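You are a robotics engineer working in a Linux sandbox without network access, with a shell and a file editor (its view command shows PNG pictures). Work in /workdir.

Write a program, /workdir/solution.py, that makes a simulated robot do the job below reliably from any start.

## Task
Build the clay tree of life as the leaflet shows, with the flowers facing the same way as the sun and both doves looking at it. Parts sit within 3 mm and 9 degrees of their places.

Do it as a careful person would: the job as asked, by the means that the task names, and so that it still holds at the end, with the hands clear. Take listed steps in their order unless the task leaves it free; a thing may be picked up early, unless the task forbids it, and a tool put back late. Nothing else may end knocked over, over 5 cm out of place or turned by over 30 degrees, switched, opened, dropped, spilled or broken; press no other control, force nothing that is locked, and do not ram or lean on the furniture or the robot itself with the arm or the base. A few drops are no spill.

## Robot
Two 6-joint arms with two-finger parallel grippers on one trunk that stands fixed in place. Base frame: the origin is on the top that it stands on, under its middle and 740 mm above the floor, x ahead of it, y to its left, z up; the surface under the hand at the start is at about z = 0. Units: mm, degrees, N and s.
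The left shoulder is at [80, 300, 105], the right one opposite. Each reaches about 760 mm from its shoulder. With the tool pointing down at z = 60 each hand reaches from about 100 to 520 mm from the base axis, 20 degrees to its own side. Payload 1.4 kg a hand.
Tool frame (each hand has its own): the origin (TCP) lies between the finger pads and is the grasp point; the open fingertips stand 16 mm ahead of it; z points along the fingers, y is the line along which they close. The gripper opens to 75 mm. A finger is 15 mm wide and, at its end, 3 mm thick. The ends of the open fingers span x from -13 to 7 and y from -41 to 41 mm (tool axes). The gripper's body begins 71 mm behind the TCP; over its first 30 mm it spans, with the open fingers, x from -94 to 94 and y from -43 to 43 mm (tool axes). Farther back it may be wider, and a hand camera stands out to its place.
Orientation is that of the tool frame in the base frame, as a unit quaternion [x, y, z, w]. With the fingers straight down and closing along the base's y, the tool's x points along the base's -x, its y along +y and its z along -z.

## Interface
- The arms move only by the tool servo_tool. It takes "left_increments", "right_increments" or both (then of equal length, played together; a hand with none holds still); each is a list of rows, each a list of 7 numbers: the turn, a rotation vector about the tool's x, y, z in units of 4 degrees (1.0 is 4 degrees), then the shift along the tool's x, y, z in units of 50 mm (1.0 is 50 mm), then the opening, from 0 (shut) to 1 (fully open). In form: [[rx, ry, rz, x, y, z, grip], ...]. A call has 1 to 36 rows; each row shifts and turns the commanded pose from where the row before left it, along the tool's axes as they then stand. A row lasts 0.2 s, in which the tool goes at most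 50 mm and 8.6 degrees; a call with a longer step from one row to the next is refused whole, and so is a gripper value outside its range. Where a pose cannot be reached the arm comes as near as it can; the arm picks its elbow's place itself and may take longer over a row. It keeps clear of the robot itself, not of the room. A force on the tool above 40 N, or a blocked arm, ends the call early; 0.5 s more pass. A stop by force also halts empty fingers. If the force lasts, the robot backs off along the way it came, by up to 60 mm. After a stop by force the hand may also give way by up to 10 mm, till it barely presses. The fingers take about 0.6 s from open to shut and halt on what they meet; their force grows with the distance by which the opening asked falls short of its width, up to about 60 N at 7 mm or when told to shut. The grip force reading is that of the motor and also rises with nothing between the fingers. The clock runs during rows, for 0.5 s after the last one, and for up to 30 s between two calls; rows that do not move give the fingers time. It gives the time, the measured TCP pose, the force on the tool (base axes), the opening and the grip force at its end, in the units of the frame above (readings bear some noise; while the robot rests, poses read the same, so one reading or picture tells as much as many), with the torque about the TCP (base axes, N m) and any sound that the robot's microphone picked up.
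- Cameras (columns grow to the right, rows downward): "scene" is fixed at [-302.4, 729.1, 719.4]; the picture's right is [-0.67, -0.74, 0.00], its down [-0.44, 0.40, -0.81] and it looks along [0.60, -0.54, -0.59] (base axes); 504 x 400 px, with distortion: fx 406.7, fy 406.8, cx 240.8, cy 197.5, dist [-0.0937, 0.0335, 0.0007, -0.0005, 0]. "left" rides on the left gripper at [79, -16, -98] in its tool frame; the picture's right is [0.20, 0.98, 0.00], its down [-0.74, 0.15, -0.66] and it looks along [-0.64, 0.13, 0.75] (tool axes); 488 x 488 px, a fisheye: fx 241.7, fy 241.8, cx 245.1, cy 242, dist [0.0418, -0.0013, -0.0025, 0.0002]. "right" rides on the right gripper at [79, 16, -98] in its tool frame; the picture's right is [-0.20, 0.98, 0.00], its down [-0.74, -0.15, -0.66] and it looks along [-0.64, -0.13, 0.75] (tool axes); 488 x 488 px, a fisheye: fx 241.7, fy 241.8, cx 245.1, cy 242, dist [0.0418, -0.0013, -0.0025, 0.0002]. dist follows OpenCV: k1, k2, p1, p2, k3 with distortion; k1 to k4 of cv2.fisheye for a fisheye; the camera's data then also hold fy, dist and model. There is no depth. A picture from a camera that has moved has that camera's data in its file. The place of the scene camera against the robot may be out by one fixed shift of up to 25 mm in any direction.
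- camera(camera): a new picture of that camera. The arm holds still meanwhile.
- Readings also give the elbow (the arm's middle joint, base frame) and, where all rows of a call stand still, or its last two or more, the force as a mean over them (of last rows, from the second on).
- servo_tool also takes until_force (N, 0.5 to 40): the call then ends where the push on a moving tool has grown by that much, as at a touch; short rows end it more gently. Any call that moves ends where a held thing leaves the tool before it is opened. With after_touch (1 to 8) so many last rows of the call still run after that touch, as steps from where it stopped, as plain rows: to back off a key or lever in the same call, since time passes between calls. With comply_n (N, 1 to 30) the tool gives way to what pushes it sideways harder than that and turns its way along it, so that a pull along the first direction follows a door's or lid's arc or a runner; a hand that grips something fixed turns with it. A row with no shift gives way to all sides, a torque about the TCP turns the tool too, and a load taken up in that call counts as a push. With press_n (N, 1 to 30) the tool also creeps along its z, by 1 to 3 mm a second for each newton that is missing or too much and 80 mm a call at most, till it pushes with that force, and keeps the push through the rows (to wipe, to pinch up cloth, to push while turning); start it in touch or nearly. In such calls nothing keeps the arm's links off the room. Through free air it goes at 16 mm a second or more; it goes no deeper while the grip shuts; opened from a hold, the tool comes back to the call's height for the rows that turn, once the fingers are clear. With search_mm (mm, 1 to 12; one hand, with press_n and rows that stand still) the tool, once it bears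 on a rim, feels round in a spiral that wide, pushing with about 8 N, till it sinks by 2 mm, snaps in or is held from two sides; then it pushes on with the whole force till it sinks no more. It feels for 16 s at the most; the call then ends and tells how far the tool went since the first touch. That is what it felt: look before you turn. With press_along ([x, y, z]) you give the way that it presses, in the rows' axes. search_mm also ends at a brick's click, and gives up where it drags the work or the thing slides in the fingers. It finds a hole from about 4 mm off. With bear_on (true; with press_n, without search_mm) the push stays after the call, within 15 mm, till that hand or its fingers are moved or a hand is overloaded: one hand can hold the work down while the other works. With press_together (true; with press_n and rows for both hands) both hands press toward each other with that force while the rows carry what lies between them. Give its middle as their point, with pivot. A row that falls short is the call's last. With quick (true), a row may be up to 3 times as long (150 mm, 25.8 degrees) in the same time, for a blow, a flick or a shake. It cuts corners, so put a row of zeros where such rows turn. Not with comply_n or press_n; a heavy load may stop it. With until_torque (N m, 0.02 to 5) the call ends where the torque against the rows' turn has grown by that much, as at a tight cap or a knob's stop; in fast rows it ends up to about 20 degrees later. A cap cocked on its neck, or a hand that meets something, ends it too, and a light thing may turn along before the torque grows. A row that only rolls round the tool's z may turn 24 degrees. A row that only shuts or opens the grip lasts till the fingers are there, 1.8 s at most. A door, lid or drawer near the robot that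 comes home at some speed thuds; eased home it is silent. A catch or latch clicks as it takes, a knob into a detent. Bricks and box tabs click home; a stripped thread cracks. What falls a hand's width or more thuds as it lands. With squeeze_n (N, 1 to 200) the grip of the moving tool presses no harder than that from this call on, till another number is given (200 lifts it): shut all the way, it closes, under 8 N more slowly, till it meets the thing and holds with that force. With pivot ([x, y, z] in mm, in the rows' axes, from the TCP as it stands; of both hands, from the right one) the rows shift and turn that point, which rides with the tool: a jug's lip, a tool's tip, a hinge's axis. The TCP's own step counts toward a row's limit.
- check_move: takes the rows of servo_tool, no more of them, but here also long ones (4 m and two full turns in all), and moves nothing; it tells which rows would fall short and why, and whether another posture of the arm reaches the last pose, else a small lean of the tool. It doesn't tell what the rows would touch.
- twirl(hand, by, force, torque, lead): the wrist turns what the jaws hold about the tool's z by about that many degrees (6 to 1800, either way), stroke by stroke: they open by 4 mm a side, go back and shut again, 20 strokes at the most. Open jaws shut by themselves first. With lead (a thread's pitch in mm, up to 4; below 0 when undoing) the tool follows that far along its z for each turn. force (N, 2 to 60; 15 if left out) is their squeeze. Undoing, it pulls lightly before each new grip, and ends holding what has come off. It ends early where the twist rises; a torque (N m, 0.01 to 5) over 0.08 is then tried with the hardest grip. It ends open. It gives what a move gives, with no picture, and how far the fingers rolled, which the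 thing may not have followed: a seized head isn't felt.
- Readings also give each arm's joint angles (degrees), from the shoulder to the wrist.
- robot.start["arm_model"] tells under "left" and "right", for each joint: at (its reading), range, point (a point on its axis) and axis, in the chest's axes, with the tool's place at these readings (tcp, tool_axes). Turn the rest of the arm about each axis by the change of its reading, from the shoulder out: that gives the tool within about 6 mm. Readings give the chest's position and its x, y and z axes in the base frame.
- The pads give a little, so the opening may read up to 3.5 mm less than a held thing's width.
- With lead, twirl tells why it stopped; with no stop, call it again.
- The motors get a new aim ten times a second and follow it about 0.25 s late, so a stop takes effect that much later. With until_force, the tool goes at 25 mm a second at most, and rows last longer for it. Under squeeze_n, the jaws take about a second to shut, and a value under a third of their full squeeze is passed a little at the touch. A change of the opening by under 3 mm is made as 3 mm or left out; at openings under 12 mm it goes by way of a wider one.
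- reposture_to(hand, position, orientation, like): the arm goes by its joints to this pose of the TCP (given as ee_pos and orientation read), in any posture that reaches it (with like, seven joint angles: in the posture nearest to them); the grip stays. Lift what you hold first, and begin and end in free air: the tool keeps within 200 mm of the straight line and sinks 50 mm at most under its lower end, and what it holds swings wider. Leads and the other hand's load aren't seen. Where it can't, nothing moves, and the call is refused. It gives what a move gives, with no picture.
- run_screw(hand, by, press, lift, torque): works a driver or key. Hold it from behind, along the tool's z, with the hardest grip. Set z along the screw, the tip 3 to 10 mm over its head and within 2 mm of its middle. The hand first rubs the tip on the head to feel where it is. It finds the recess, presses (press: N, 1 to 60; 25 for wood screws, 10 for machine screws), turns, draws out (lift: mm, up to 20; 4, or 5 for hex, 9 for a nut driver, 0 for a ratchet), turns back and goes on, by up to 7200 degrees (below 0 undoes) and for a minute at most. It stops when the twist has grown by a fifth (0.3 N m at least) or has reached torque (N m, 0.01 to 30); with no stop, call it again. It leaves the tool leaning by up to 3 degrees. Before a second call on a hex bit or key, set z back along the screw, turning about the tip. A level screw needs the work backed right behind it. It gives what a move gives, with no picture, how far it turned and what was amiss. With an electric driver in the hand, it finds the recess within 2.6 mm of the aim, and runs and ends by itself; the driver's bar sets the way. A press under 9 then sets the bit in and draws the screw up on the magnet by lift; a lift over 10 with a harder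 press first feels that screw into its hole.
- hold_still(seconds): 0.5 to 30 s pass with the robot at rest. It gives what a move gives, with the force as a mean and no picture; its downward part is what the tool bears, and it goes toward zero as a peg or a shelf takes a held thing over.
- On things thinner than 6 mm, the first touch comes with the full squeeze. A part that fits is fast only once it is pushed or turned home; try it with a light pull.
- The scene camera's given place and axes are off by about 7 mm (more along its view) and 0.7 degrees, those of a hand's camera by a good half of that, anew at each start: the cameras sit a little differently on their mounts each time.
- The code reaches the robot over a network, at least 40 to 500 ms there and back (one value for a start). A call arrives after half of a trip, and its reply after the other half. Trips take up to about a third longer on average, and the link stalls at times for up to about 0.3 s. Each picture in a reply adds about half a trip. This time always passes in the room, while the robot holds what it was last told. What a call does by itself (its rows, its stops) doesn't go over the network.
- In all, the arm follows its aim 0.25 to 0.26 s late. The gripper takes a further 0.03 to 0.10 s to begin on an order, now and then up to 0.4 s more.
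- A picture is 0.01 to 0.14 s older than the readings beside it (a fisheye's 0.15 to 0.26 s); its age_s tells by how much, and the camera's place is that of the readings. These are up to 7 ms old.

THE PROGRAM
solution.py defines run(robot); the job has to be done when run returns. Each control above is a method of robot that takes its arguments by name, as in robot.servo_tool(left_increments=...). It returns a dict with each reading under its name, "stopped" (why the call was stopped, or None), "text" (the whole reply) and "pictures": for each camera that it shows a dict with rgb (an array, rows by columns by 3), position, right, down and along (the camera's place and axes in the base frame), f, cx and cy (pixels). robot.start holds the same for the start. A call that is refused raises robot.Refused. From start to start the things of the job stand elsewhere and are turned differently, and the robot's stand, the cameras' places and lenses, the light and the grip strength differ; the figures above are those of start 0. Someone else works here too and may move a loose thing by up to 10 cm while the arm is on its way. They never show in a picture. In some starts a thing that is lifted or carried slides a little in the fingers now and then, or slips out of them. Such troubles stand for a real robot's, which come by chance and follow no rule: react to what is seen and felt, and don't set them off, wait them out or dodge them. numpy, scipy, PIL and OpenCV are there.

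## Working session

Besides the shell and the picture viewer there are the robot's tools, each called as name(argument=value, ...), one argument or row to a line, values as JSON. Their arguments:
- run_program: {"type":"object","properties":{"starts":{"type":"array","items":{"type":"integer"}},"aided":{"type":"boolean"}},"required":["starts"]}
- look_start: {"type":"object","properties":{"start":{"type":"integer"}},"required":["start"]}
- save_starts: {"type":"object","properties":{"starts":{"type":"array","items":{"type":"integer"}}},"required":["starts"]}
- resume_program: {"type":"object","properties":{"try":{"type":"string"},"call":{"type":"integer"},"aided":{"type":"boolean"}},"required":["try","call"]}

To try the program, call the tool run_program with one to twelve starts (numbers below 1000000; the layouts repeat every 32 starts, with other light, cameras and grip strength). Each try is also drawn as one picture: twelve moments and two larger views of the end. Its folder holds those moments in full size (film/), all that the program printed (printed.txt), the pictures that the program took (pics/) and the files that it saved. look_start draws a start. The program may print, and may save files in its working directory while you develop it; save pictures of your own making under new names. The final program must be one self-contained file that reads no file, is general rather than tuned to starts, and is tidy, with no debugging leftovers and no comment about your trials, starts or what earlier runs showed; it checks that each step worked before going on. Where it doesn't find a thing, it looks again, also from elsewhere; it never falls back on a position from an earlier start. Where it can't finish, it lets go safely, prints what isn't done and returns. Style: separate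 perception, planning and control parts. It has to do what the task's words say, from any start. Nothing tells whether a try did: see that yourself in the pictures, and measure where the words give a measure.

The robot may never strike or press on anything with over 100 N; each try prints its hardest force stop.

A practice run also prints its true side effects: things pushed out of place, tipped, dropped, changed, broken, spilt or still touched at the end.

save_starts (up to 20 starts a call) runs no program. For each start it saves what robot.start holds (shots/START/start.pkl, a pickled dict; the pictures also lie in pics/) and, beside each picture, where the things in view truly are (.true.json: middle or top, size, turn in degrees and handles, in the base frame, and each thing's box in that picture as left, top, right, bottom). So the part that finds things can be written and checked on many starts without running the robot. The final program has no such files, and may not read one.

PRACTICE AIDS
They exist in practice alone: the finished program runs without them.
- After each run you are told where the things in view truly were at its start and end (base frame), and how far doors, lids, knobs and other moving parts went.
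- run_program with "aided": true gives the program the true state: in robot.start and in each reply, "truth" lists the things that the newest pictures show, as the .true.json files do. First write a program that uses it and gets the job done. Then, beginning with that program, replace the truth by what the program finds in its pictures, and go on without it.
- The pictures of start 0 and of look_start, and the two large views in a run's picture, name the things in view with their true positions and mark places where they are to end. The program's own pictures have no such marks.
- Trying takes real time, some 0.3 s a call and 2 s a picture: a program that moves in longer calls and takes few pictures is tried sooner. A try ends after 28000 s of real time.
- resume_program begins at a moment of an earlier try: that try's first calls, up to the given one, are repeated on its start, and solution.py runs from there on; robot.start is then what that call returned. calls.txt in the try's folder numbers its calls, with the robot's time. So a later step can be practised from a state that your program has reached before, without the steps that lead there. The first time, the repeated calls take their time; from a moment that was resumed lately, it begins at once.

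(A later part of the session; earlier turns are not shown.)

```bash
cd /workdir && cat src/c_see.py
```

```text
# ======================================================================
# Perception
# ======================================================================

PAINTS = {
    WOOD: (170, 135, 105), GREY: (55, 52, 54), BLUE: (48, 72, 148), GREEN: (42, 88, 54),
    TEAL: (38, 98, 112), PURPLE: (66, 43, 96), ORANGE: (150, 78, 42), YELLOW: (165, 132, 42),
    PINK: (148, 49, 86), RED: (137, 40, 41), WHITE: (160, 154, 156), WAX: (148, 130, 107),
    CREAM: (200, 195, 182), STEEL: (69, 58, 49), HOLE: (40, 30, 18), VAGUE: (100, 100, 100)}
GAMMA = 2.2


def tone(rgb):
    """Log brightness and two log colour differences."""
    r, g, b = np.moveaxis(np.log(np.asarray(rgb, np.float32) + 14), -1, 0)
    return np.stack([(r + g + b) / 3, (r - g) * 0.707, (r + g - 2 * b) * 0.408], -1)


TONES = tone([PAINTS[k] for k in range(len(PAINTS))])


def likeness(seen, paint):
    """How well tones match a paint, from 0 to 1; shade and gloss count little."""
    want = TONES[paint]
    depth = np.linalg.norm(want[..., 1:], axis=-1)
    hue = want[..., 1:] / (depth[..., None] + 1e-6)
    off = seen - want
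    along = off[..., 1] * hue[..., 0] + off[..., 2] * hue[..., 1]
    across = off[..., 2] * hue[..., 0] - off[..., 1] * hue[..., 1]
    misfit = ((off[..., 0] / 0.55) ** 2 + (along / (0.1 + 0.2 * depth)) ** 2
              + (across / (0.09 + 0.07 * depth)) ** 2)
    hole = np.maximum(off[..., 0], 0) ** 2 / 0.2
    return np.exp(-0.5 * np.where(np.asarray(paint) == HOLE, hole, misfit))


def camera_pose(data):
    axes = np.array([data['right'], data['down'], data['along']], float).T
    return pose(data['position'], Rotation.from_matrix(axes).as_matrix())


class Picture:
    """One fisheye picture; `pose` is the best guess at the camera's place."""

    def __init__(self, data, cast):
        self.cast = cast
        self.rgb = np.asarray(data['rgb'])[..., :3]
        self.height, self.width = self.rgb.shape[:2]
        self.focal = np.array([data['f'], data['fy']])
        self.centre = np.array([data['cx'], data['cy']])
        self.dist = np.array(data['dist'], float)
        self.pose = camera_pose(data)
        self.linear = cv2.GaussianBlur((self.rgb.astype(np.float32) / 255) ** GAMMA, (0, 0), 0.6)
        self.tones = tone(255 * self.linear ** (1 / GAMMA)) - cast
        self._maps = {}

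    def pixels(self, points):
        """Projects points given in the camera's frame."""
        radius = np.hypot(points[..., 0], points[..., 1]) + 1e-9
        angle, k = np.arctan2(radius, points[..., 2]), self.dist
        s = np.minimum(angle * angle, 2.5)
        bent = angle * (1 + s * (k[0] + s * (k[1] + s * (k[2] + s * k[3]))))
        return self.centre + self.focal * points[..., :2] * (bent / radius)[..., None]

    def project(self, points):
        return self.pixels(transform(inverse(self.pose), points))

    def inside(self, pixels, margin=3):
        x, y = pixels[..., 0], pixels[..., 1]
        within = (x > margin) & (y > margin) & (x < self.width - 1 - margin) & (y < self.height - 1 - margin)
        return within & (np.linalg.norm((pixels - self.centre) / self.focal, axis=-1) < 1.13 - margin / 240)

    def paint_map(self, paint, blur=0.0):
        if (paint, blur) not in self._maps:
            plain = self.paint_map(paint) if blur else np.sqrt(likeness(self.tones, paint), dtype=np.float32)
            self._maps[paint, blur] = cv2.GaussianBlur(plain, (0, 0), blur) if blur else plain
        return self._maps[paint, blur]

    def look_up(self, image, pixels):
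        x = np.clip(np.rint(pixels[..., 0]), 0, self.width - 1).astype(int)
        y = np.clip(np.rint(pixels[..., 1]), 0, self.height - 1).astype(int)
        return image[y, x]

    def grain(self):
        """The slopes of the tones, with strong and faint edges made nearly alike."""
        slopes = np.concatenate(np.gradient(cv2.blur(self.tones * (0.6, 1, 1), (2, 2)), axis=(0, 1)), -1)
        return (slopes / (np.linalg.norm(slopes, axis=-1, keepdims=True) + 0.04)).astype(np.float32)


class Imprint:
    """How a held part looked. The camera rides on the hand, so it looks the same until it slides."""
    STEPS = np.array(list(product(range(-12, 13), range(-28, 9))))

    def __init__(self, picture, mask):
        pixels = np.argwhere(cv2.dilate(mask.astype(np.uint8), np.ones((3, 3))))[:, ::-1]
        self.pixels = pixels[::len(pixels) // 1500 + 1]
        self.grain = picture.look_up(picture.grain(), self.pixels).ravel()

    def compare(self, picture, downward):
        """How far the part has moved in a later picture, in pixels, and how alike it looks there.

        Parts slide down, so a move in another direction needs more proof.
        """
        grain = picture.look_up(picture.grain(), self.pixels + self.STEPS[:, None]).reshape(len(self.STEPS), -1)
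        alike = unit(grain) @ unit(self.grain)
        astray = np.linalg.norm(self.STEPS - np.outer(np.maximum(self.STEPS @ downward, 0), downward), axis=1)
        best = np.argmax(alike - 0.06 * self.STEPS.any(1) - 0.06 * np.clip(astray - 1.5, 0, 4))
        return self.STEPS[best], alike[best]


Contour = namedtuple('Contour', 'points normals paint light own')


class Drawing:
    """What a picture should show of some (mesh, pose) items."""

    def __init__(self, picture, items):
        self.picture, self.items = picture, items
        to_camera = inverse(picture.pose)
        self.local, self.facing = [], []
        corners, depths, tags = [], [], []
        for index, (mesh, at) in enumerate(items):
            local = to_camera @ at
            facing = np.sum(mesh.normals * (inverse(local)[:3, 3] - mesh.middles), 1) > 0
            points = transform(local, mesh.points)
            pixels, distance = picture.pixels(points), np.linalg.norm(points, axis=1)
            quads = np.flatnonzero(facing & (points[:, 2] > 0.1 * distance)[mesh.quads].all(1))
            light = 0.62 + 0.5 * np.clip(mesh.normals[quads] @ at[2, :3], -0.3, 1)
            for half in ([0, 1, 2], [0, 2, 3]):
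                nodes = mesh.quads[quads][:, half]
                corners.append(pixels[nodes])
                depths.append(distance[nodes])
                tags.append(np.c_[np.full(len(quads), index), mesh.paint[quads], light])
            self.local.append(local)
            self.facing.append(facing)
        self.depth, face = self._rasterise(np.vstack(corners), np.vstack(depths))
        tags = np.vstack(tags + [[[-1, WOOD, 1.0]]])
        self.item, self.paint = tags[:, 0].astype(int)[face], tags[:, 1].astype(int)[face]
        self.light = tags[:, 2][face]

    def _rasterise(self, corners, depths):
        width, height = self.picture.width, self.picture.height
        low = np.maximum(np.ceil(corners.min(1)), 0).astype(int)
        high = np.minimum(np.floor(corners.max(1)), [width - 1, height - 1]).astype(int)
        size = np.maximum(high - low + 1, 0)
        u, v = corners[:, 1] - corners[:, 0], corners[:, 2] - corners[:, 0]
        area = u[:, 0] * v[:, 1] - u[:, 1] * v[:, 0]
        count = size.prod(1) * (np.abs(area) > 1e-6)
        face = np.repeat(np.arange(len(corners)), count)
        y, x = np.divmod(np.arange(len(face)) - (np.cumsum(count) - count)[face], size[face, 0])
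        x, y = x + low[face, 0], y + low[face, 1]
        dx, dy = x - corners[face, 0, 0], y - corners[face, 0, 1]
        a = (dx * v[face, 1] - dy * v[face, 0]) / area[face]
        b = (dy * u[face, 0] - dx * u[face, 1]) / area[face]
        hit = (a >= 0) & (b >= 0) & (a + b <= 1)
        face, a, b, cell = face[hit], a[hit], b[hit], (y * width + x)[hit]
        near = 1 / depths[face]
        depth = 1 / (near[:, 0] * (1 - a - b) + near[:, 1] * a + near[:, 2] * b)
        nearest = np.full(width * height, 1e5)
        np.minimum.at(nearest, cell, depth)
        owner = np.full(width * height, -1)
        front = depth <= nearest[cell]
        owner[cell[front]] = face[front]
        return nearest.reshape(height, width), owner.reshape(height, width)

    def area(self, index):
        rows, columns = np.nonzero((self.item == index) & (self.paint != VAGUE))
        return int(self.picture.inside(np.c_[columns, rows]).sum())

    def patches(self, index, count=240):
        """Seen surface points of an item, in its own frame, with their paints."""
        mesh, picture, local = self.items[index][0], self.picture, self.local[index]
        sight = inverse(local)[:3, 3] - mesh.middles
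        slant = np.maximum(np.sum(mesh.normals * unit(sight), 1), 0)
        points, quads = mesh.sample(4 * count, mesh.areas * slant * (mesh.paint != VAGUE) + 1e-9)
        seen = transform(local, points)
        pixels = picture.pixels(seen)
        keep = (picture.inside(pixels) & (picture.look_up(self.item, pixels) == index)
                & (picture.look_up(self.paint, pixels) == mesh.paint[quads])
                & (picture.look_up(self.depth, pixels) > np.linalg.norm(seen, axis=1) - 3))
        return points[keep][:count], mesh.paint[quads[keep]][:count]

    def contour(self, index, spacing=2.0):
        """Seen points on an item's outlines, creases and paint borders."""
        mesh, picture, local = self.items[index][0], self.picture, self.local[index]
        facing = self.facing[index][mesh.sides]
        chosen = np.flatnonzero((facing[:, 0] != facing[:, 1]) | (facing.all(1) & mesh.marked))
        ends = picture.pixels(transform(local, mesh.points[mesh.edges[chosen]]))
        length = np.linalg.norm(ends[:, 1] - ends[:, 0], axis=1) * picture.inside(ends, -40).all(1)
        total = np.cumsum(length)
        marks = np.arange(spacing / 2, total[-1] if len(total) else 0, spacing)
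        which = np.searchsorted(total, marks)
        share = (1 - (total[which] - marks) / length[which])[:, None]
        nodes = mesh.edges[chosen[which]]
        start, end = mesh.points[nodes[:, 0]], mesh.points[nodes[:, 1]]
        points = start + share * (end - start)
        seen = transform(local, points)
        pixels = picture.pixels(seen)
        tangent = unit(picture.pixels(transform(local, points + 0.1 * unit(end - start))) - pixels)
        normals = np.c_[-tangent[:, 1], tangent[:, 0]]
        distance = np.linalg.norm(seen, axis=1)
        flanks = np.stack([pixels - 1.5 * normals, pixels + 1.5 * normals])
        depth, paint = picture.look_up(self.depth, flanks), picture.look_up(self.paint, flanks)
        light, item = picture.look_up(self.light, flanks), picture.look_up(self.item, flanks)
        own = (item == index) & (np.abs(depth - distance) < 3 + distance / 30)
        keep = (picture.inside(pixels, 5) & own.any(0) & (depth.max(0) > distance - 0.7)
                & ((item == index) | (depth > distance - 3)).all(0) & (paint != VAGUE).all(0)
                & ((paint[0] != paint[1]) | (np.abs(light[0] - light[1]) > 0.25)))
        return Contour(points[keep], normals[keep], paint.T[keep], light.T[keep], own.T[keep])


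def match_contour(picture, contour, pixels, reach):
    """Finds each contour point's edge along its normal.

    Gives the offsets in pixels, how sure they are, and how clear an edge was to be expected.
    """
    steps = np.arange(-reach - 2.5, reach + 2.6, 0.5)
    normals = contour.normals[:, None]
    line = pixels[:, None] + steps[None, :, None] * normals
    profile = 0
    for aside in (-0.7, 0.7):
        grid = (line + aside * normals[..., ::-1] * [-1, 1]).astype(np.float32)
        profile = profile + cv2.remap(picture.linear, grid[..., 0], grid[..., 1], cv2.INTER_CUBIC) / 2
    tones = tone(255 * np.maximum(profile, 0) ** (1 / GAMMA)) - picture.cast
    before, after = tones[:, 1:-9], tones[:, 9:-1]
    paint, own = contour.paint, contour.own
    first, second = paint[:, :1], paint[:, 1:]
    fit = [likeness(before, first), likeness(after, second)]
    swapped = [likeness(after, first), likeness(before, second)]
    score = 1.0
    for side in (0, 1):
        inner = np.sqrt(fit[side]) * (1 - 0.9 * swapped[side] / (swapped[side] + fit[side] + 1e-6) * (first != second))
        score = score * np.where(own[:, side:side + 1], inner, 0.4 + 0.6 * np.sqrt(fit[side]))
    expected = (contour.light[:, 1:] - contour.light[:, :1]) * (after[..., 0] - before[..., 0])
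    score = score * np.where(first == second, 0.6 * (expected > 0), 1.0)
    slope = profile[:, 2:] - profile[:, :-2]
    grey = slope.mean(-1, keepdims=True)
    strength = np.linalg.norm(slope - 0.5 * grey, axis=-1)
    level = np.maximum(profile[:, 1:-9] + profile[:, 9:-1], 0).mean(-1) / 2 + 0.003
    scale = 255 / GAMMA * level ** (1 / GAMMA - 1)
    left, peak, right = strength[:, 3:-5] * scale, strength[:, 4:-4] * scale, strength[:, 5:-3] * scale
    offsets = steps[5:-5]
    quality = score * peak / (peak + 6) * ((peak >= left) & (peak > right) & (peak > 2.5))
    best = np.argmax(quality * np.sqrt(peak) * np.exp(-0.5 * (offsets / (0.8 * reach)) ** 2), 1)
    row = np.arange(len(pixels))
    left, peak, right = left[row, best], peak[row, best], right[row, best]
    fine = np.clip(0.25 * (right - left) / (2 * peak - left - right + 1e-6), -0.3, 0.3)
    quality = quality[row, best]
    blending = np.max(np.transpose(swapped)[len(offsets) // 2] * own, 1)
    clear = (1 - 0.95 * np.minimum(2 * blending, 1)) * np.where(own.all(1), 0.4, 1)
    return offsets[best] + fine, np.minimum(quality / 0.3, 1) * (quality > 0.04), clear


def pixel_slopes(picture, seen, normals):
    """How fast points of the camera's frame move along their normals, per mm."""
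    base = picture.pixels(seen)
    return np.stack([np.sum((picture.pixels(seen + 0.01 * axis) - base) * normals, 1) / 0.01
                     for axis in np.eye(3)], 1)


def paint_scores(picture, placings, points, paint, blur):
    """How well each point's paint shows under each placing (n x 4 x 4, into the camera's frame)."""
    pixels = picture.pixels(points @ placings[:, :3, :3].transpose(0, 2, 1) + placings[:, None, :3, 3])
    scores = np.zeros(pixels.shape[:2])
    for colour in np.unique(paint):
        mine = paint == colour
        scores[:, mine] = picture.look_up(picture.paint_map(colour, blur), pixels[:, mine])
    return np.where(picture.inside(pixels), scores, 0.3)


Fit = namedtuple('Fit', 'local information pull edges paint')


class Sighting:
    """One item of a drawing, to be laid over its likeness in the picture."""

    def __init__(self, drawing, index):
        self.picture, self.drawn = drawing.picture, drawing.local[index]
        self.contour = drawing.contour(index)
        self.points, self.paint = drawing.patches(index)
        self.usable = len(self.contour.points) >= 16 and len(self.points) >= 20

    def slopes(self, local):
        """The contour's pixels, and how they move along their normals with a twist of the item."""
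        seen = transform(local, self.contour.points)
        slopes = pixel_slopes(self.picture, seen, self.contour.normals) @ local[:3, :3]
        return self.picture.pixels(seen), np.c_[slopes, np.cross(self.contour.points, slopes)]

    def doubt(self, local, cov):
        """The deviation of the contour in pixels."""
        slopes = self.slopes(local)[1]
        return np.sqrt(np.mean(np.sum(slopes @ cov * slopes, 1)))

    def search(self, local, cov):
        """Lines the paints up, by drawing twists from a narrowing distribution."""
        rng, root = np.random.default_rng(0), np.linalg.cholesky(cov + 1e-12 * np.eye(6))
        mean, scatter = np.zeros(6), 1.5 * np.eye(6)
        for blur in (4.0, 4.0, 2.0, 2.0, 1.0):
            draws = mean + rng.normal(size=(300, 6)) @ scatter.T
            twists = draws @ root.T
            steps = np.tile(np.eye(4), (len(draws), 1, 1))
            steps[:, :3, 3], steps[:, :3, :3] = twists[:, :3], Rotation.from_rotvec(twists[:, 3:]).as_matrix()
            score = paint_scores(self.picture, local @ steps, self.points[:120], self.paint[:120], blur).mean(1)
            best = draws[np.argsort(0.004 * np.sum(draws ** 2, 1) - score)[:24]]
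            mean, scatter = best.mean(0), np.linalg.cholesky(1.3 * np.cov(best.T) + 1e-6 * np.eye(6))
        return nudge(local, root @ mean)

    def refine(self, expected, cov, start, reaches):
        """Lines the edges up. An even swelling of the outline, as blur gives it, is left out of the result."""
        local, own = start, self.contour.own.astype(float)
        for reach in reaches:
            pixels, slopes = self.slopes(local)
            offsets, sure, clear = match_contour(self.picture, self.contour, pixels, reach)
            rows, step = np.c_[slopes, own[:, 0] - own[:, 1]], np.zeros(7)
            back = twist_between(local, expected)
            for width in (0.5 * reach, 0.25 * reach):
                weights = sure / (1 + ((offsets - rows @ step) / width) ** 2) / 0.6 ** 2
                full, pull = rows.T @ (rows * weights[:, None]), rows.T @ (weights * offsets)
                full[6, 6] += 1 / 0.25 ** 2
                information = full[:6, :6] - np.outer(full[6, :6], full[6, :6]) / full[6, 6]
                swell, pull = pull[6], pull[:6] - full[6, :6] * pull[6] / full[6, 6]
                step[:6] = np.linalg.solve(np.eye(6) + cov @ information, cov @ pull + back)
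                step[6] = (swell - full[6, :6] @ step[:6]) / full[6, 6]
            local, pull = nudge(local, step[:6]), pull - information @ step[:6]
        edges = np.sum(clear * (np.abs(offsets - rows @ step) < 0.9) * np.minimum(2 * sure, 1)) / (clear.sum() + 1)
        paint = np.mean(paint_scores(self.picture, local[None], self.points, self.paint, 0.0) > 0.29)
        return Fit(local, information, pull, edges, paint)

    def fit(self, expected, cov):
        doubt = self.doubt(expected, cov)
        if doubt > 2:
            return self.refine(expected, cov, self.search(expected, cov), (5, 4, 3, 2))
        return self.refine(expected, cov, expected, (5, 3, 2) if doubt > 0.8 else (3, 2))

    def tints(self, local):
        """How far the picture's tones lie from those of the paints."""
        seen = self.picture.look_up(self.picture.tones, self.picture.pixels(transform(local, self.points)))
        keep = (likeness(seen, self.paint) > 0.02) & ~np.isin(self.paint, (HOLE, GREY, STEEL))
        return (seen - TONES[self.paint])[keep]


def merit(fit):
    return fit.edges + fit.paint


def convincing(fit):
    return fit.edges > 0.35 and fit.paint > 0.55
```

```bash
cd /workdir && cat src/d_belief.py
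```

```text
class Kinematics:
    """One arm's joints; angles in radians, stiffness in N m per radian."""
    STIFFNESS = np.array([300, 330, 330, 20, 12, 10])
    LEAST_BEND = np.radians(22)

    def __init__(self, start, side):
        model, chest = start['arm_model'][side], np.array(start['chest position'])
        self.used = np.flatnonzero(np.linalg.norm(model['axis'], axis=1) > 0.5)
        self.at, self.limits = np.radians(model['at'])[self.used], np.radians(model['range'])[self.used]
        self.points, self.axes = np.array(model['point'])[self.used] + chest, unit(np.array(model['axis'])[self.used])
        self.tool = pose(model['tcp'] + chest, Rotation.from_matrix(np.array(model['tool_axes']).T).as_matrix())
        wrist = self.points[5] + self.axes[5] * ((self.points[4] - self.points[5]) @ self.axes[5])
        self.wrist = transform(inverse(self.tool), wrist)
        self.home = self._angles(self.tool)
        corners = [self._in_plane(p - self.points[0], self.home[0]) for p in (*self.points[1:4], wrist)]
        self.shoulder, self.links = corners[0], np.diff(corners)
        self.limits[2, 0] = self.at[2] + np.angle(self.links[1] / self.links[0]) + self.LEAST_BEND
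        self.senses = np.sign([self.axes[0, 2], np.cross(self.axes[4], self.tool[:3, 2]) @ self.axes[1],
                               -self.axes[5] @ self.tool[:3, 2]])

    @staticmethod
    def _in_plane(vector, bearing):
        return complex(vector[0] * np.cos(bearing) + vector[1] * np.sin(bearing), vector[2])

    def _angles(self, tool):
        """The arm's bearing, and the tool's dip in the arm's plane, its swing out of it and its roll."""
        x, y, _ = transform(tool, self.wrist) - self.points[0]
        bearing = np.arctan2(y, x)
        side = np.array([-np.sin(bearing), np.cos(bearing), 0]) @ tool[:3, :3]
        return np.array([bearing, np.angle(self._in_plane(tool[:3, 2], bearing)),
                         np.arcsin(np.clip(side[2], -1, 1)), np.arctan2(side[1], side[0])])

    def solve(self, tool):
        """Joint angles for a pose, and their least distance to a limit in degrees (below 0: out of reach)."""
        angles = self._angles(tool)
        bearing, dip, swing, roll = wrap(angles - self.home, 2 * np.pi)
        span = (self._in_plane(transform(tool, self.wrist) - self.points[0], angles[0])
                - self.links[2] * np.exp(1j * dip) - self.shoulder)
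        upper, lower = np.abs(self.links[:2])
        cosine = (abs(span) ** 2 + upper ** 2 - lower ** 2) / (2 * upper * abs(span))
        elbow = upper * np.exp(1j * (np.angle(span) + np.arccos(np.clip(cosine, -1, 1))))
        first, second = -np.angle(elbow / self.links[0]), -np.angle((span - elbow) / self.links[1])
        joints = self.at + [self.senses[0] * bearing, first, second - first, -dip - second,
                            self.senses[1] * swing, self.senses[2] * roll]
        margin = np.degrees(np.minimum(joints - self.limits[:, 0], self.limits[:, 1] - joints)).min()
        return joints, min(margin, (upper + lower - abs(span) - 10) / 3)

    def place(self, joints):
        """The tool's pose, and a point on each joint's axis with that axis."""
        moved, points, axes = np.eye(4), [], []
        for point, axis, angle in zip(self.points, self.axes, joints - self.at):
            points.append(transform(moved, point))
            axes.append(moved[:3, :3] @ axis)
            about = rotation(axis * angle)
            moved = moved @ pose(point - about @ point, about)
        return moved @ self.tool, np.array(points), np.array(axes)

    def within_limits(self, joints, margin=0.03):
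        return np.clip(joints, self.limits[:, 0] + margin, self.limits[:, 1] - margin)

    def nearest(self, tool, margin):
        """Joint angles that bring the tool's point to its place, with the tool leaning if it has to."""
        wanted = self.solve(tool)[0]
        joints = self.within_limits(wanted, margin)
        if np.allclose(joints, wanted):
            return joints
        return least_squares(lambda angles: twist_between(self.place(angles)[0], tool) * np.repeat([1, 40], 3), joints,
                             bounds=(self.limits[:, 0] + 0.99 * margin, self.limits[:, 1] - 0.99 * margin), ftol=1e-3).x

    def loaded(self, tool, point, force):
        """The command under which the soft joints push with a force at a point of the tool, without bending."""
        joints = self.solve(tool)[0]
        plain, points, axes = self.place(joints)
        torques = np.cross(axes, transform(tool, point) - points) @ force / 1000
        return self.place(self.within_limits(joints + torques / self.STIFFNESS, 0.004))[0] @ inverse(plain) @ tool


class ArmError:
    """Where a tool truly is, given its reading.

    The unknowns are the joints' zeros (6), their sag per N m (6), the arm's
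    footing (6), and what is left over in the present posture (6).
    """
    LEFT_OVER = spread(0.5, 0.15)
    PRIOR = np.r_[np.radians([2.0] * 6 + [0.6] * 6) ** 2, np.diag(spread((6, 4, 3), 0.4)), np.diag(LEFT_OVER)]

    @staticmethod
    def correct(arm, reading, values):
        """The true pose, and the twists in the base frame that the unknowns give it."""
        joints = arm.solve(reading)[0]
        plain, points, axes = arm.place(joints)
        weights = [(12, 1, points[1:3].mean(0)), (10, 2, points[2:4].mean(0)), (5, 3, points[4]),
                   (7, 5, transform(plain, (-44, 0, -110)))]
        torques = sum(np.sum(np.cross(at - points, (0, 0, -newtons / 1000)) * axes, 1) * (np.arange(6) <= last)
                      for newtons, last, at in weights)
        bent, points, axes = arm.place(joints + values[:6] + values[6:12] * torques)
        footing = pose(arm.points[0])
        true = nudge(nudge(footing, values[12:18]) @ inverse(footing) @ bent @ inverse(plain) @ reading, values[18:])
        turns = np.c_[np.cross(points, axes), axes].T
        return true, np.c_[turns, turns * torques, adjoint(footing), adjoint(true)]


class Belief:
    """A Kalman filter over the arms' errors, the cameras' mounts and the parts' poses.

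    Every frame but the hands' hangs on a parent: a hand, another part, or the table (None).
    """

    def __init__(self, arms, mounts):
        self.arms, self.cov, self.slots = arms, np.zeros((0, 0)), {}
        self.errors, self.readings, self.local, self.parent, self.kind = {}, {}, {}, {}, {}
        self._frames = {}
        for side in arms:
            self.errors[side] = np.zeros(len(ArmError.PRIOR))
            self._restart(side, np.diag(ArmError.PRIOR))
            self.put(side + ' camera', None, side, mounts[side], spread((3, 3, 4), 0.4))

    def copy(self):
        twin = copy.copy(self)
        twin.__dict__.update({name: value.copy() for name, value in vars(self).items()})
        return twin

    def _restart(self, name, cov):
        if name not in self.slots:
            self.slots[name] = slice(len(self.cov), len(self.cov) + len(cov))
            self.cov = np.pad(self.cov, (0, len(cov)))
        slot = self.slots[name]
        self.cov[slot], self.cov[:, slot] = 0, 0
        self.cov[slot, slot] = cov
        self._frames = {}

    def put(self, name, kind, parent, local, cov):
        """Adds a frame or hangs it up anew."""
        self.parent[name], self.local[name] = parent, local
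        if kind:
            self.kind[name] = kind
        self._restart(name, cov)

    def loosen(self, name, cov):
        slot = self.slots[name]
        slot = slice(slot.stop - 6, slot.stop)
        self.cov[slot, slot] += cov

    def read(self, side, reading):
        """Takes a new reading; what was left over in the old posture fades with the way gone."""
        if side in self.readings:
            mm, degrees = gap_between(self.readings[side], reading)
            kept = np.exp(-mm / 60 - degrees / 20 - 0.1 * (mm > 0.4))
            slot = slice(self.slots[side].stop - 6, self.slots[side].stop)
            self.cov[slot] *= kept
            self.cov[:, slot] *= kept
            self.cov[slot, slot] += (1 - kept ** 2) * ArmError.LEFT_OVER
            self.errors[side] = self.errors[side] * np.r_[np.ones(18), np.full(6, kept)]
        self.readings[side] = reading
        self._frames = {}

    def reading_for(self, side, tool):
        """The reading at which the tool truly has this pose."""
        reading = tool
        for _ in range(3):
            reading = reading @ inverse(ArmError.correct(self.arms[side], reading, self.errors[side])[0]) @ tool
        return reading

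    def _frame(self, name):
        if name not in self._frames:
            at, slopes = np.eye(4), np.zeros((6, len(self.cov)))
            if name in self.arms:
                at, slopes[:, self.slots[name]] = ArmError.correct(self.arms[name], self.readings[name],
                                                                   self.errors[name])
            elif name is not None:
                above, inherited = self._frame(self.parent[name])
                at, slopes = above @ self.local[name], inherited.copy()
                slopes[:, self.slots[name]] = adjoint(at)
            self._frames[name] = at, slopes
        return self._frames[name]

    def pose(self, name):
        return self._frame(name)[0]

    def relative(self, name, base):
        """A frame's pose in another, that pose's covariance, and its slopes to the unknowns."""
        (at, slopes), (base_at, base_slopes) = self._frame(name), self._frame(base)
        slopes = adjoint(inverse(at)) @ (slopes - base_slopes)
        return inverse(base_at) @ at, slopes @ self.cov @ slopes.T, slopes

    def _flaws(self, name, base, local):
        """What is wrong with any fit, above all of a held part. A part's size tells little of its distance."""
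        if name not in self.kind:
            return spread(0.12, 0.3)
        kind, ray = self.kind[name], np.zeros(6)
        factor = 3 if self.parent[name] in self.arms else 1
        if self.parent.get(base) in self.arms:
            ray[:3] = (inverse(local)[:3, 3] - kind.middle) / kind.girth * 0.3 * factor
        about_middle = adjoint(shift(*kind.middle))
        return about_middle @ spread(0.12, np.degrees(0.2 * factor / kind.radius)) @ about_middle.T + np.outer(ray, ray)

    def _weigh(self, name, base, fit):
        expected, cov, slopes = self.relative(name, base)
        flaws = self._flaws(name, base, expected)
        inverted = np.linalg.inv(np.eye(6) + fit.information @ (cov + flaws))
        drive = inverted @ (fit.information @ twist_between(expected, fit.local) + fit.pull)
        return slopes, drive, inverted @ fit.information, drive @ (cov + flaws) @ drive

    def surprise(self, name, base, fit):
        return self._weigh(name, base, fit)[3]

    def fuse(self, name, base, fit):
        slopes, drive, gain, _ = self._weigh(name, base, fit)
        lever = self.cov @ slopes.T
        step = lever @ drive
        self.cov = self.cov - lever @ gain @ lever.T
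        self.cov = (self.cov + self.cov.T) / 2
        for other, slot in self.slots.items():
            if other in self.arms:
                self.errors[other] = self.errors[other] + step[slot]
            else:
                self.local[other] = nudge(self.local[other], step[slot])
        self._frames = {}

    def touch(self, name, base, height):
        """Takes in that a part's tip rests on a level face of another, at this height in that one's frame."""
        local, tip = self.relative(name, base)[0], np.array([0, 0, self.kind[name].tip])
        slopes = np.r_[local[2, :3], np.cross(tip, local[2, :3])] / 0.3
        miss = height - transform(local, tip)[2]
        if abs(miss) > 2:
            self.loosen(name, self.jolt(name))
        self.fuse(name, base, Fit(local, np.outer(slopes, slopes), slopes * miss / 0.3, 1, 1))

    def tip_doubt(self, name):
        """The deviation of a held part's tip, in mm."""
        to_tip = adjoint(shift(z=-self.kind[name].tip))[:3]
        return np.sqrt(np.trace(to_tip @ self.relative(name, self.parent[name])[1] @ to_tip.T))

    def forget(self, name):
        del self.kind[name]

    def take(self, side, name, grip):
        """Hangs a part on the hand that has just shut on it; the pads centre it and may turn it a little."""
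        local = self.relative(name, side)[0]
        x, _, z = transform(local, grip.point)
        axis = local[:3, 0 if grip.contact == 'flat' else 2]
        wanted = {'flat': axis * (0, 1, 0), 'line': axis * (1, 0, 1), 'point': axis}[grip.contact]
        local = pose((x, 0, z), rotation(np.cross(axis, unit(wanted))) @ local[:3, :3]) @ shift(*-np.array(grip.point))
        angles = {'flat': (0.4, 0.8, 0.4), 'line': (0.8, 0.8, 0.8), 'point': (1.2, 1.2, 1.2)}[grip.contact]
        from_pads = adjoint(inverse(local) @ shift(x, 0, z))
        self.put(name, None, side, local, from_pads @ spread((0.8, 0.3, 0.8), angles) @ from_pads.T)

    def held_by(self, side):
        return next((name for name in self.kind if self.parent[name] == side), None)

    def only(self, kind_name):
        return next((name for name, kind in self.kind.items() if kind.name == kind_name), None)

    def borne_by(self, base):
        """The parts that have been set on a part, and those on them."""
        return [part for name in self.kind if self.parent[name] == base for part in [name] + self.borne_by(name)]

    def touching(self, kind, at):
        """The parts that one of this kind at this pose would run into."""
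        own = cKDTree(transform(at, kind.cloud))
        return [name for name, other in self.kind.items()
                if own.query(transform(self.pose(name), other.sparse), distance_upper_bound=3)[0].min() < 1.5]

    def laid_out(self, kind=None):
        """The parts that still stand by themselves."""
        return [name for name, own in self.kind.items() if self.parent[name] is None and kind in (None, own)]

    def mesh(self, name):
        return self.kind[name].standing if self.parent[name] is None else self.kind[name].loose

    def jolt(self, name):
        """The covariance of a small sudden move of a part."""
        parent = self.parent[name]
        if parent is None:
            return spread((4, 4, 0.3), (0.3, 0.3, 4))
        if parent not in self.arms:
            return spread((0.5, 0.5, 4), 3)
        from_pads = adjoint(inverse(self.local[name]) @ shift(z=6))
        sinking = np.r_[4 * self.pose(parent)[2, :3] * (1, 0, 1), 0, 0, 0]
        return from_pads @ (spread((1.5, 0.4, 1.5), (1.2, 2.5, 1.2)) + np.outer(sinking, sinking)) @ from_pads.T


class Eyes:
    """Brings the belief into line with pictures."""

    def __init__(self, belief):
        self.belief = belief
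        self.cast = {side: np.zeros(3) for side in belief.arms}
        self.votes, self.fits, self.imprints = {}, {}, {}
        self.picture = self.side = self.width = None

    def draw(self, belief, extra=()):
        """Draws the hand, the parts in view and maybe further items, which come last."""
        self.picture.pose = belief.pose(self.side + ' camera')
        names, items = [self.side], [(hand_mesh(round(self.width * 2) / 2), belief.pose(self.side))]
        for name, kind in belief.kind.items():
            middle = transform(inverse(self.picture.pose) @ belief.pose(name), kind.middle)
            distance = np.linalg.norm(middle)
            off_axis = np.arccos(middle[2] / distance) - np.arcsin(min(kind.radius / distance, 1))
            if off_axis < 1.1 and distance < 330 + 2 * kind.radius:
                names.append(name)
                items.append((belief.mesh(name), belief.pose(name)))
        return names, Drawing(self.picture, items + list(extra))

    def absorb(self, side, data, width, focus=()):
        """Fits all parts in view. Returns those that should show but don't."""
        self.picture, self.side, self.width = Picture(data, self.cast[side]), side, width
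        camera, trial, held = side + ' camera', self.belief.copy(), self.belief.held_by(side)
        names, drawing = self.draw(trial)
        areas = {name: drawing.area(index) for index, name in enumerate(names)}
        order = sorted(names, key=lambda name: (name != side, name != held, -areas[name]))
        seen, jolts, absent = [], {}, []
        for name in order:
            sighting = Sighting(drawing, names.index(name))
            if not sighting.usable or areas[name] < 80 or (name == side and not 20 < width):
                continue
            fit, jolt = self._fit_held(trial, name, sighting) if name == held else self._fit(trial, name, sighting, focus)
            if jolt is not None:
                jolts[name] = jolt
                trial.loosen(name, jolt)
            if convincing(fit) and trial.surprise(name, camera, fit) < 25:
                trial.fuse(name, camera, fit)
                seen.append(name)
            elif name != side and (fit.paint < 0.55 or fit.edges < 0.25) and areas[name] > 150:
                absent.append(name)
            if name != side:
                self.votes[name] += int(name in seen and fit.edges > trial.kind[name].key.edges - 0.1) - (name in absent)
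        self._commit(trial, seen, jolts)
        if held and (held in seen or held not in jolts):
            self.memorise(held)
        return absent

    def memorise(self, name):
        """Notes how the part between the fingers looks in the last picture."""
        names, drawing = self.draw(self.belief)
        self.imprints[name] = Imprint(self.picture, drawing.item == names.index(name))

    def _fit(self, belief, name, sighting, focus):
        """Fits an item where it is expected, or a standing part nearby. Gives the fit and the jolt that it implies."""
        expected, cov, _ = belief.relative(name, self.side + ' camera')
        fit = sighting.fit(expected, cov)
        odd = belief.surprise(name, self.side + ' camera', fit) > 25
        if name in belief.laid_out() and (odd or fit.edges < (0.8 if name in focus else 0.45)):
            other = sighting.fit(expected, cov + belief.jolt(name))
            if convincing(other) and other.edges > 0.5 and merit(other) > merit(fit) + (-0.03 if odd else 0.12):
                return other, belief.jolt(name)
        return fit, None

    def _fit_held(self, belief, name, sighting):
        """Likewise for the held part, which is taken to have slid only where its imprint says so."""
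        expected, cov, _ = belief.relative(name, self.side + ' camera')
        middle = transform(expected, sighting.points.mean(0))
        rays = pixel_slopes(self.picture, np.array([middle, middle]), np.eye(2))
        moved, alike = self.imprints[name].compare(self.picture, unit(rays @ -self.picture.pose[2, :3]))
        start = pose(np.linalg.pinv(rays) @ moved) @ expected
        jolt = belief.jolt(name) * min(moved @ moved / 36, 1)
        fit = sighting.refine(expected, cov + jolt, start, (5, 3, 2) if sighting.doubt(start, cov + jolt) > 0.8 else (3, 2))
        if alike < 0.35:
            other = sighting.fit(expected, cov + belief.jolt(name))
            if convincing(other) and merit(other) > merit(fit) + 0.12:
                return other, belief.jolt(name)
        return fit, jolt if moved.any() else None

    def _commit(self, trial, seen, jolts):
        """Draws the parts where the first round found them, and fuses the finer fits."""
        belief, camera = self.belief, self.side + ' camera'
        for name in belief.kind:
            belief.loosen(name, jolts.get(name, 1e-4 * belief.jolt(name)))
        names, drawing = self.draw(trial)
        self.fits, tints = {}, [np.zeros((30, 3))]
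        for name in (name for name in seen if name in names):
            sighting = Sighting(drawing, names.index(name))
            if sighting.usable:
                fit = self.fits[name] = sighting.refine(*belief.relative(name, camera)[:2], sighting.drawn, (2, 2))
                belief.fuse(name, camera, fit)
                tints.append(sighting.tints(fit.local))
        self.cast[self.side] = self.cast[self.side] + 0.5 * np.median(np.vstack(tints), 0)

    def _spots(self, kind, taken, middle, reach):
        """Places on the table where a kind's paint stands out."""
        steps = np.arange(-reach, reach + 1, 2.0)
        grid = np.stack(np.meshgrid(steps + middle[0], steps + middle[1], [kind.rest + kind.key.height]), -1)[:, :, 0]
        pixels = self.picture.project(grid)
        paint = self.picture.paint_map(kind.key.paint) ** 2 * ~taken
        flat = (self.picture.look_up(paint, pixels) * self.picture.inside(pixels)).astype(np.float32)
        size = kind.key.radius / 2
        peaks = cv2.GaussianBlur(flat, (0, 0), 0.6 * size) - cv2.GaussianBlur(flat, (0, 0), 2 * size)
        highest = cv2.dilate(peaks, np.ones((int(4 * size) | 1,) * 2))
        rows, columns = np.nonzero((peaks >= highest) & (peaks > 0.07))
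        best = np.argsort(-peaks[rows, columns])[:6]
        return grid[rows[best], columns[best], :2]

    def _turns(self, kind, spot):
        """The likeliest poses of a part near a spot, by its paints."""
        mesh = kind.standing
        points, quads = mesh.sample(260, mesh.areas ** 0.8 * (mesh.paint != HOLE) * (mesh.normals[:, 2] > -0.5))
        offsets = kind.key.radius * np.array([-0.5, -0.25, 0, 0.25, 0.5])
        yaws = np.arange(-90, kind.period - 90, 9) if kind.period > 90 else [0]
        yaws = np.arange(-45, 45, 6) if kind.name == 'foot' else yaws
        poses = np.array([shift(spot[0] + x, spot[1] + y, kind.rest) @ turn(z=yaw)
                          for yaw, x, y in product(yaws, offsets, offsets)])
        placings = inverse(self.picture.pose) @ poses
        eyes = -np.einsum('nij,ni->nj', placings[:, :3, :3], placings[:, :3, 3])
        weights = np.maximum(unit(eyes) @ mesh.normals[quads].T, 0)
        scores = paint_scores(self.picture, placings, points, mesh.paint[quads], 2.0)
        scores = np.sum((scores - 0.3) * weights, 1) / weights.sum(1).mean()
        by_yaw = scores.reshape(len(yaws), -1)
        first = np.argmax(by_yaw.max(1))
        second = np.argmax(by_yaw.max(1) - 9 * (np.abs(wrap(np.array(yaws) - yaws[first], 180)) < 25))
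        return [poses[k * by_yaw.shape[1] + by_yaw[k].argmax()] for k in {first, second} if by_yaw[k].max() > 0.03]

    def find(self, name, kind, middle, reach):
        """Looks for a standing part that the belief doesn't explain yet, and enters it."""
        others, camera = self.belief.copy(), self.side + ' camera'
        load = [(others.mesh(part), others.relative(part, name)[0]) for part in others.borne_by(name)]
        for part in [name] + others.borne_by(name):
            others.kind.pop(part, None)
        taken = cv2.dilate((self.draw(others)[1].item >= 0).astype(np.uint8), np.ones((5, 5))) > 0
        best = None
        for spot in self._spots(kind, taken, middle, reach):
            for guess in self._turns(kind, spot):
                fit, trial = self._try_pose(others, name, kind, guess, load)
                if fit and fit.edges > kind.key.edges and fit.paint > 0.65 and (not best or merit(fit) > merit(best[0])):
                    rivals = others.touching(kind, trial.pose(name))
                    if all(others.kind[rival].radius < kind.radius for rival in rivals):
                        best = fit, trial
            if best:
                break
        if not best:
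            return False
        found = best[1].pose(name)
        self.belief.put(name, kind, None, shift(*found[:2, 3], kind.rest) @ turn(z=heading(found)), self.unplaced(kind))
        self.belief.fuse(name, camera, best[0])
        self.fits[name] = best[0]
        self.votes[name] = 0
        return True

    @staticmethod
    def unplaced(kind):
        return spread((30, 30, 0.4), (0.4, 0.4, 15 if kind.period > 90 or kind.name == 'foot' else 0.1))

    def _try_pose(self, others, name, kind, guess, load):
        camera, fit = self.side + ' camera', None
        trial = others.copy()
        trial.put(name, None, None, guess, self.unplaced(kind))
        expected, cov, _ = trial.relative(name, camera)
        local = expected
        for stage in range(2):
            at = others.pose(camera) @ local
            drawing = self.draw(others, [(mesh, at @ on) for mesh, on in load] + [(kind.standing, at)])[1]
            sighting = Sighting(drawing, len(drawing.items) - 1)
            if not sighting.usable or len(sighting.contour.points) < 30:
                return None, None
            if stage == 0:
                local = sighting.search(local, spread((3, 3, 1), (1, 1, 5)))
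            fit = sighting.refine(expected, cov, local, (3, 2, 2) if stage else (5, 4, 3))
            local = fit.local
            if fit.paint < 0.5:
                return None, None
        if trial.surprise(name, camera, fit) > 20:
            return None, None
        trial.fuse(name, camera, fit)
        return fit, trial

    def wanted(self, kind):
        """How many parts of a kind should still be standing on the table."""
        belief = self.belief
        return SUPPLY[kind.name] - sum(own is kind and belief.parent[name] is not None for name, own in belief.kind.items())

    def lacking(self, kind):
        return sum(self.votes[name] > 0 for name in self.belief.laid_out(kind)) < self.wanted(kind)

    def side_of(self, name):
        return 'left' if self.belief.pose(name)[1, 3] > 0 else 'right'

    def doubt(self, side):
        """Has the parts on one side of the table confirmed anew."""
        for name in self.belief.laid_out():
            if self.side_of(name) == side and not self.belief.borne_by(name):
                self.votes[name] = 0

    def unsure_sides(self):
        """The sides of the table on which a part may still have to be found or confirmed."""
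        sides = set()
        for kind in filter(self.lacking, KINDS.values()):
            names = self.belief.laid_out(kind)
            sides |= set(self.belief.arms if len(names) < self.wanted(kind) else map(self.side_of, names))
        return sides

    def discover(self):
        """Enters parts that haven't been seen before, and drops finds that don't bear out."""
        belief = self.belief
        for kind in (KINDS[name] for name in SUPPLY):
            for name in belief.laid_out(kind):
                rivals = belief.touching(kind, belief.pose(name))
                doubtful = self.votes[name] < 0 or any(belief.kind[rival].radius > kind.radius for rival in rivals)
                if doubtful and not belief.borne_by(name):
                    belief.forget(name)
            for name in (f'{kind.name} {k + 1}' for k in range(2 * SUPPLY[kind.name] + 1)):
                if name not in belief.kind and not (self.lacking(kind)
                                                    and self.find(name, kind, belief.pose(self.side)[:2, 3], 240)):
                    break

    def keep_best(self):
        for kind in KINDS.values():
            ranked = sorted(self.belief.laid_out(kind), key=lambda name: (not self.belief.borne_by(name), -self.votes[name]))
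            for name in ranked[self.wanted(kind):]:
                self.belief.forget(name)

    def square_apples(self):
        """An apple's peg is hidden, but it stands square to the board like those of its neighbours."""
        belief = self.belief
        flat = [belief.pose(name) for name in belief.laid_out() if belief.kind[name].stem and belief.kind[name].period > 90]
        yaw = np.median([wrap(heading(at), 90) for at in flat] or [0])
        for name in belief.laid_out(KINDS['apple']):
            belief.put(name, None, None, pose(belief.pose(name)[:3, 3]) @ turn(z=yaw), spread((1, 1, 0.4), (0.4, 0.4, 0.1)))
```

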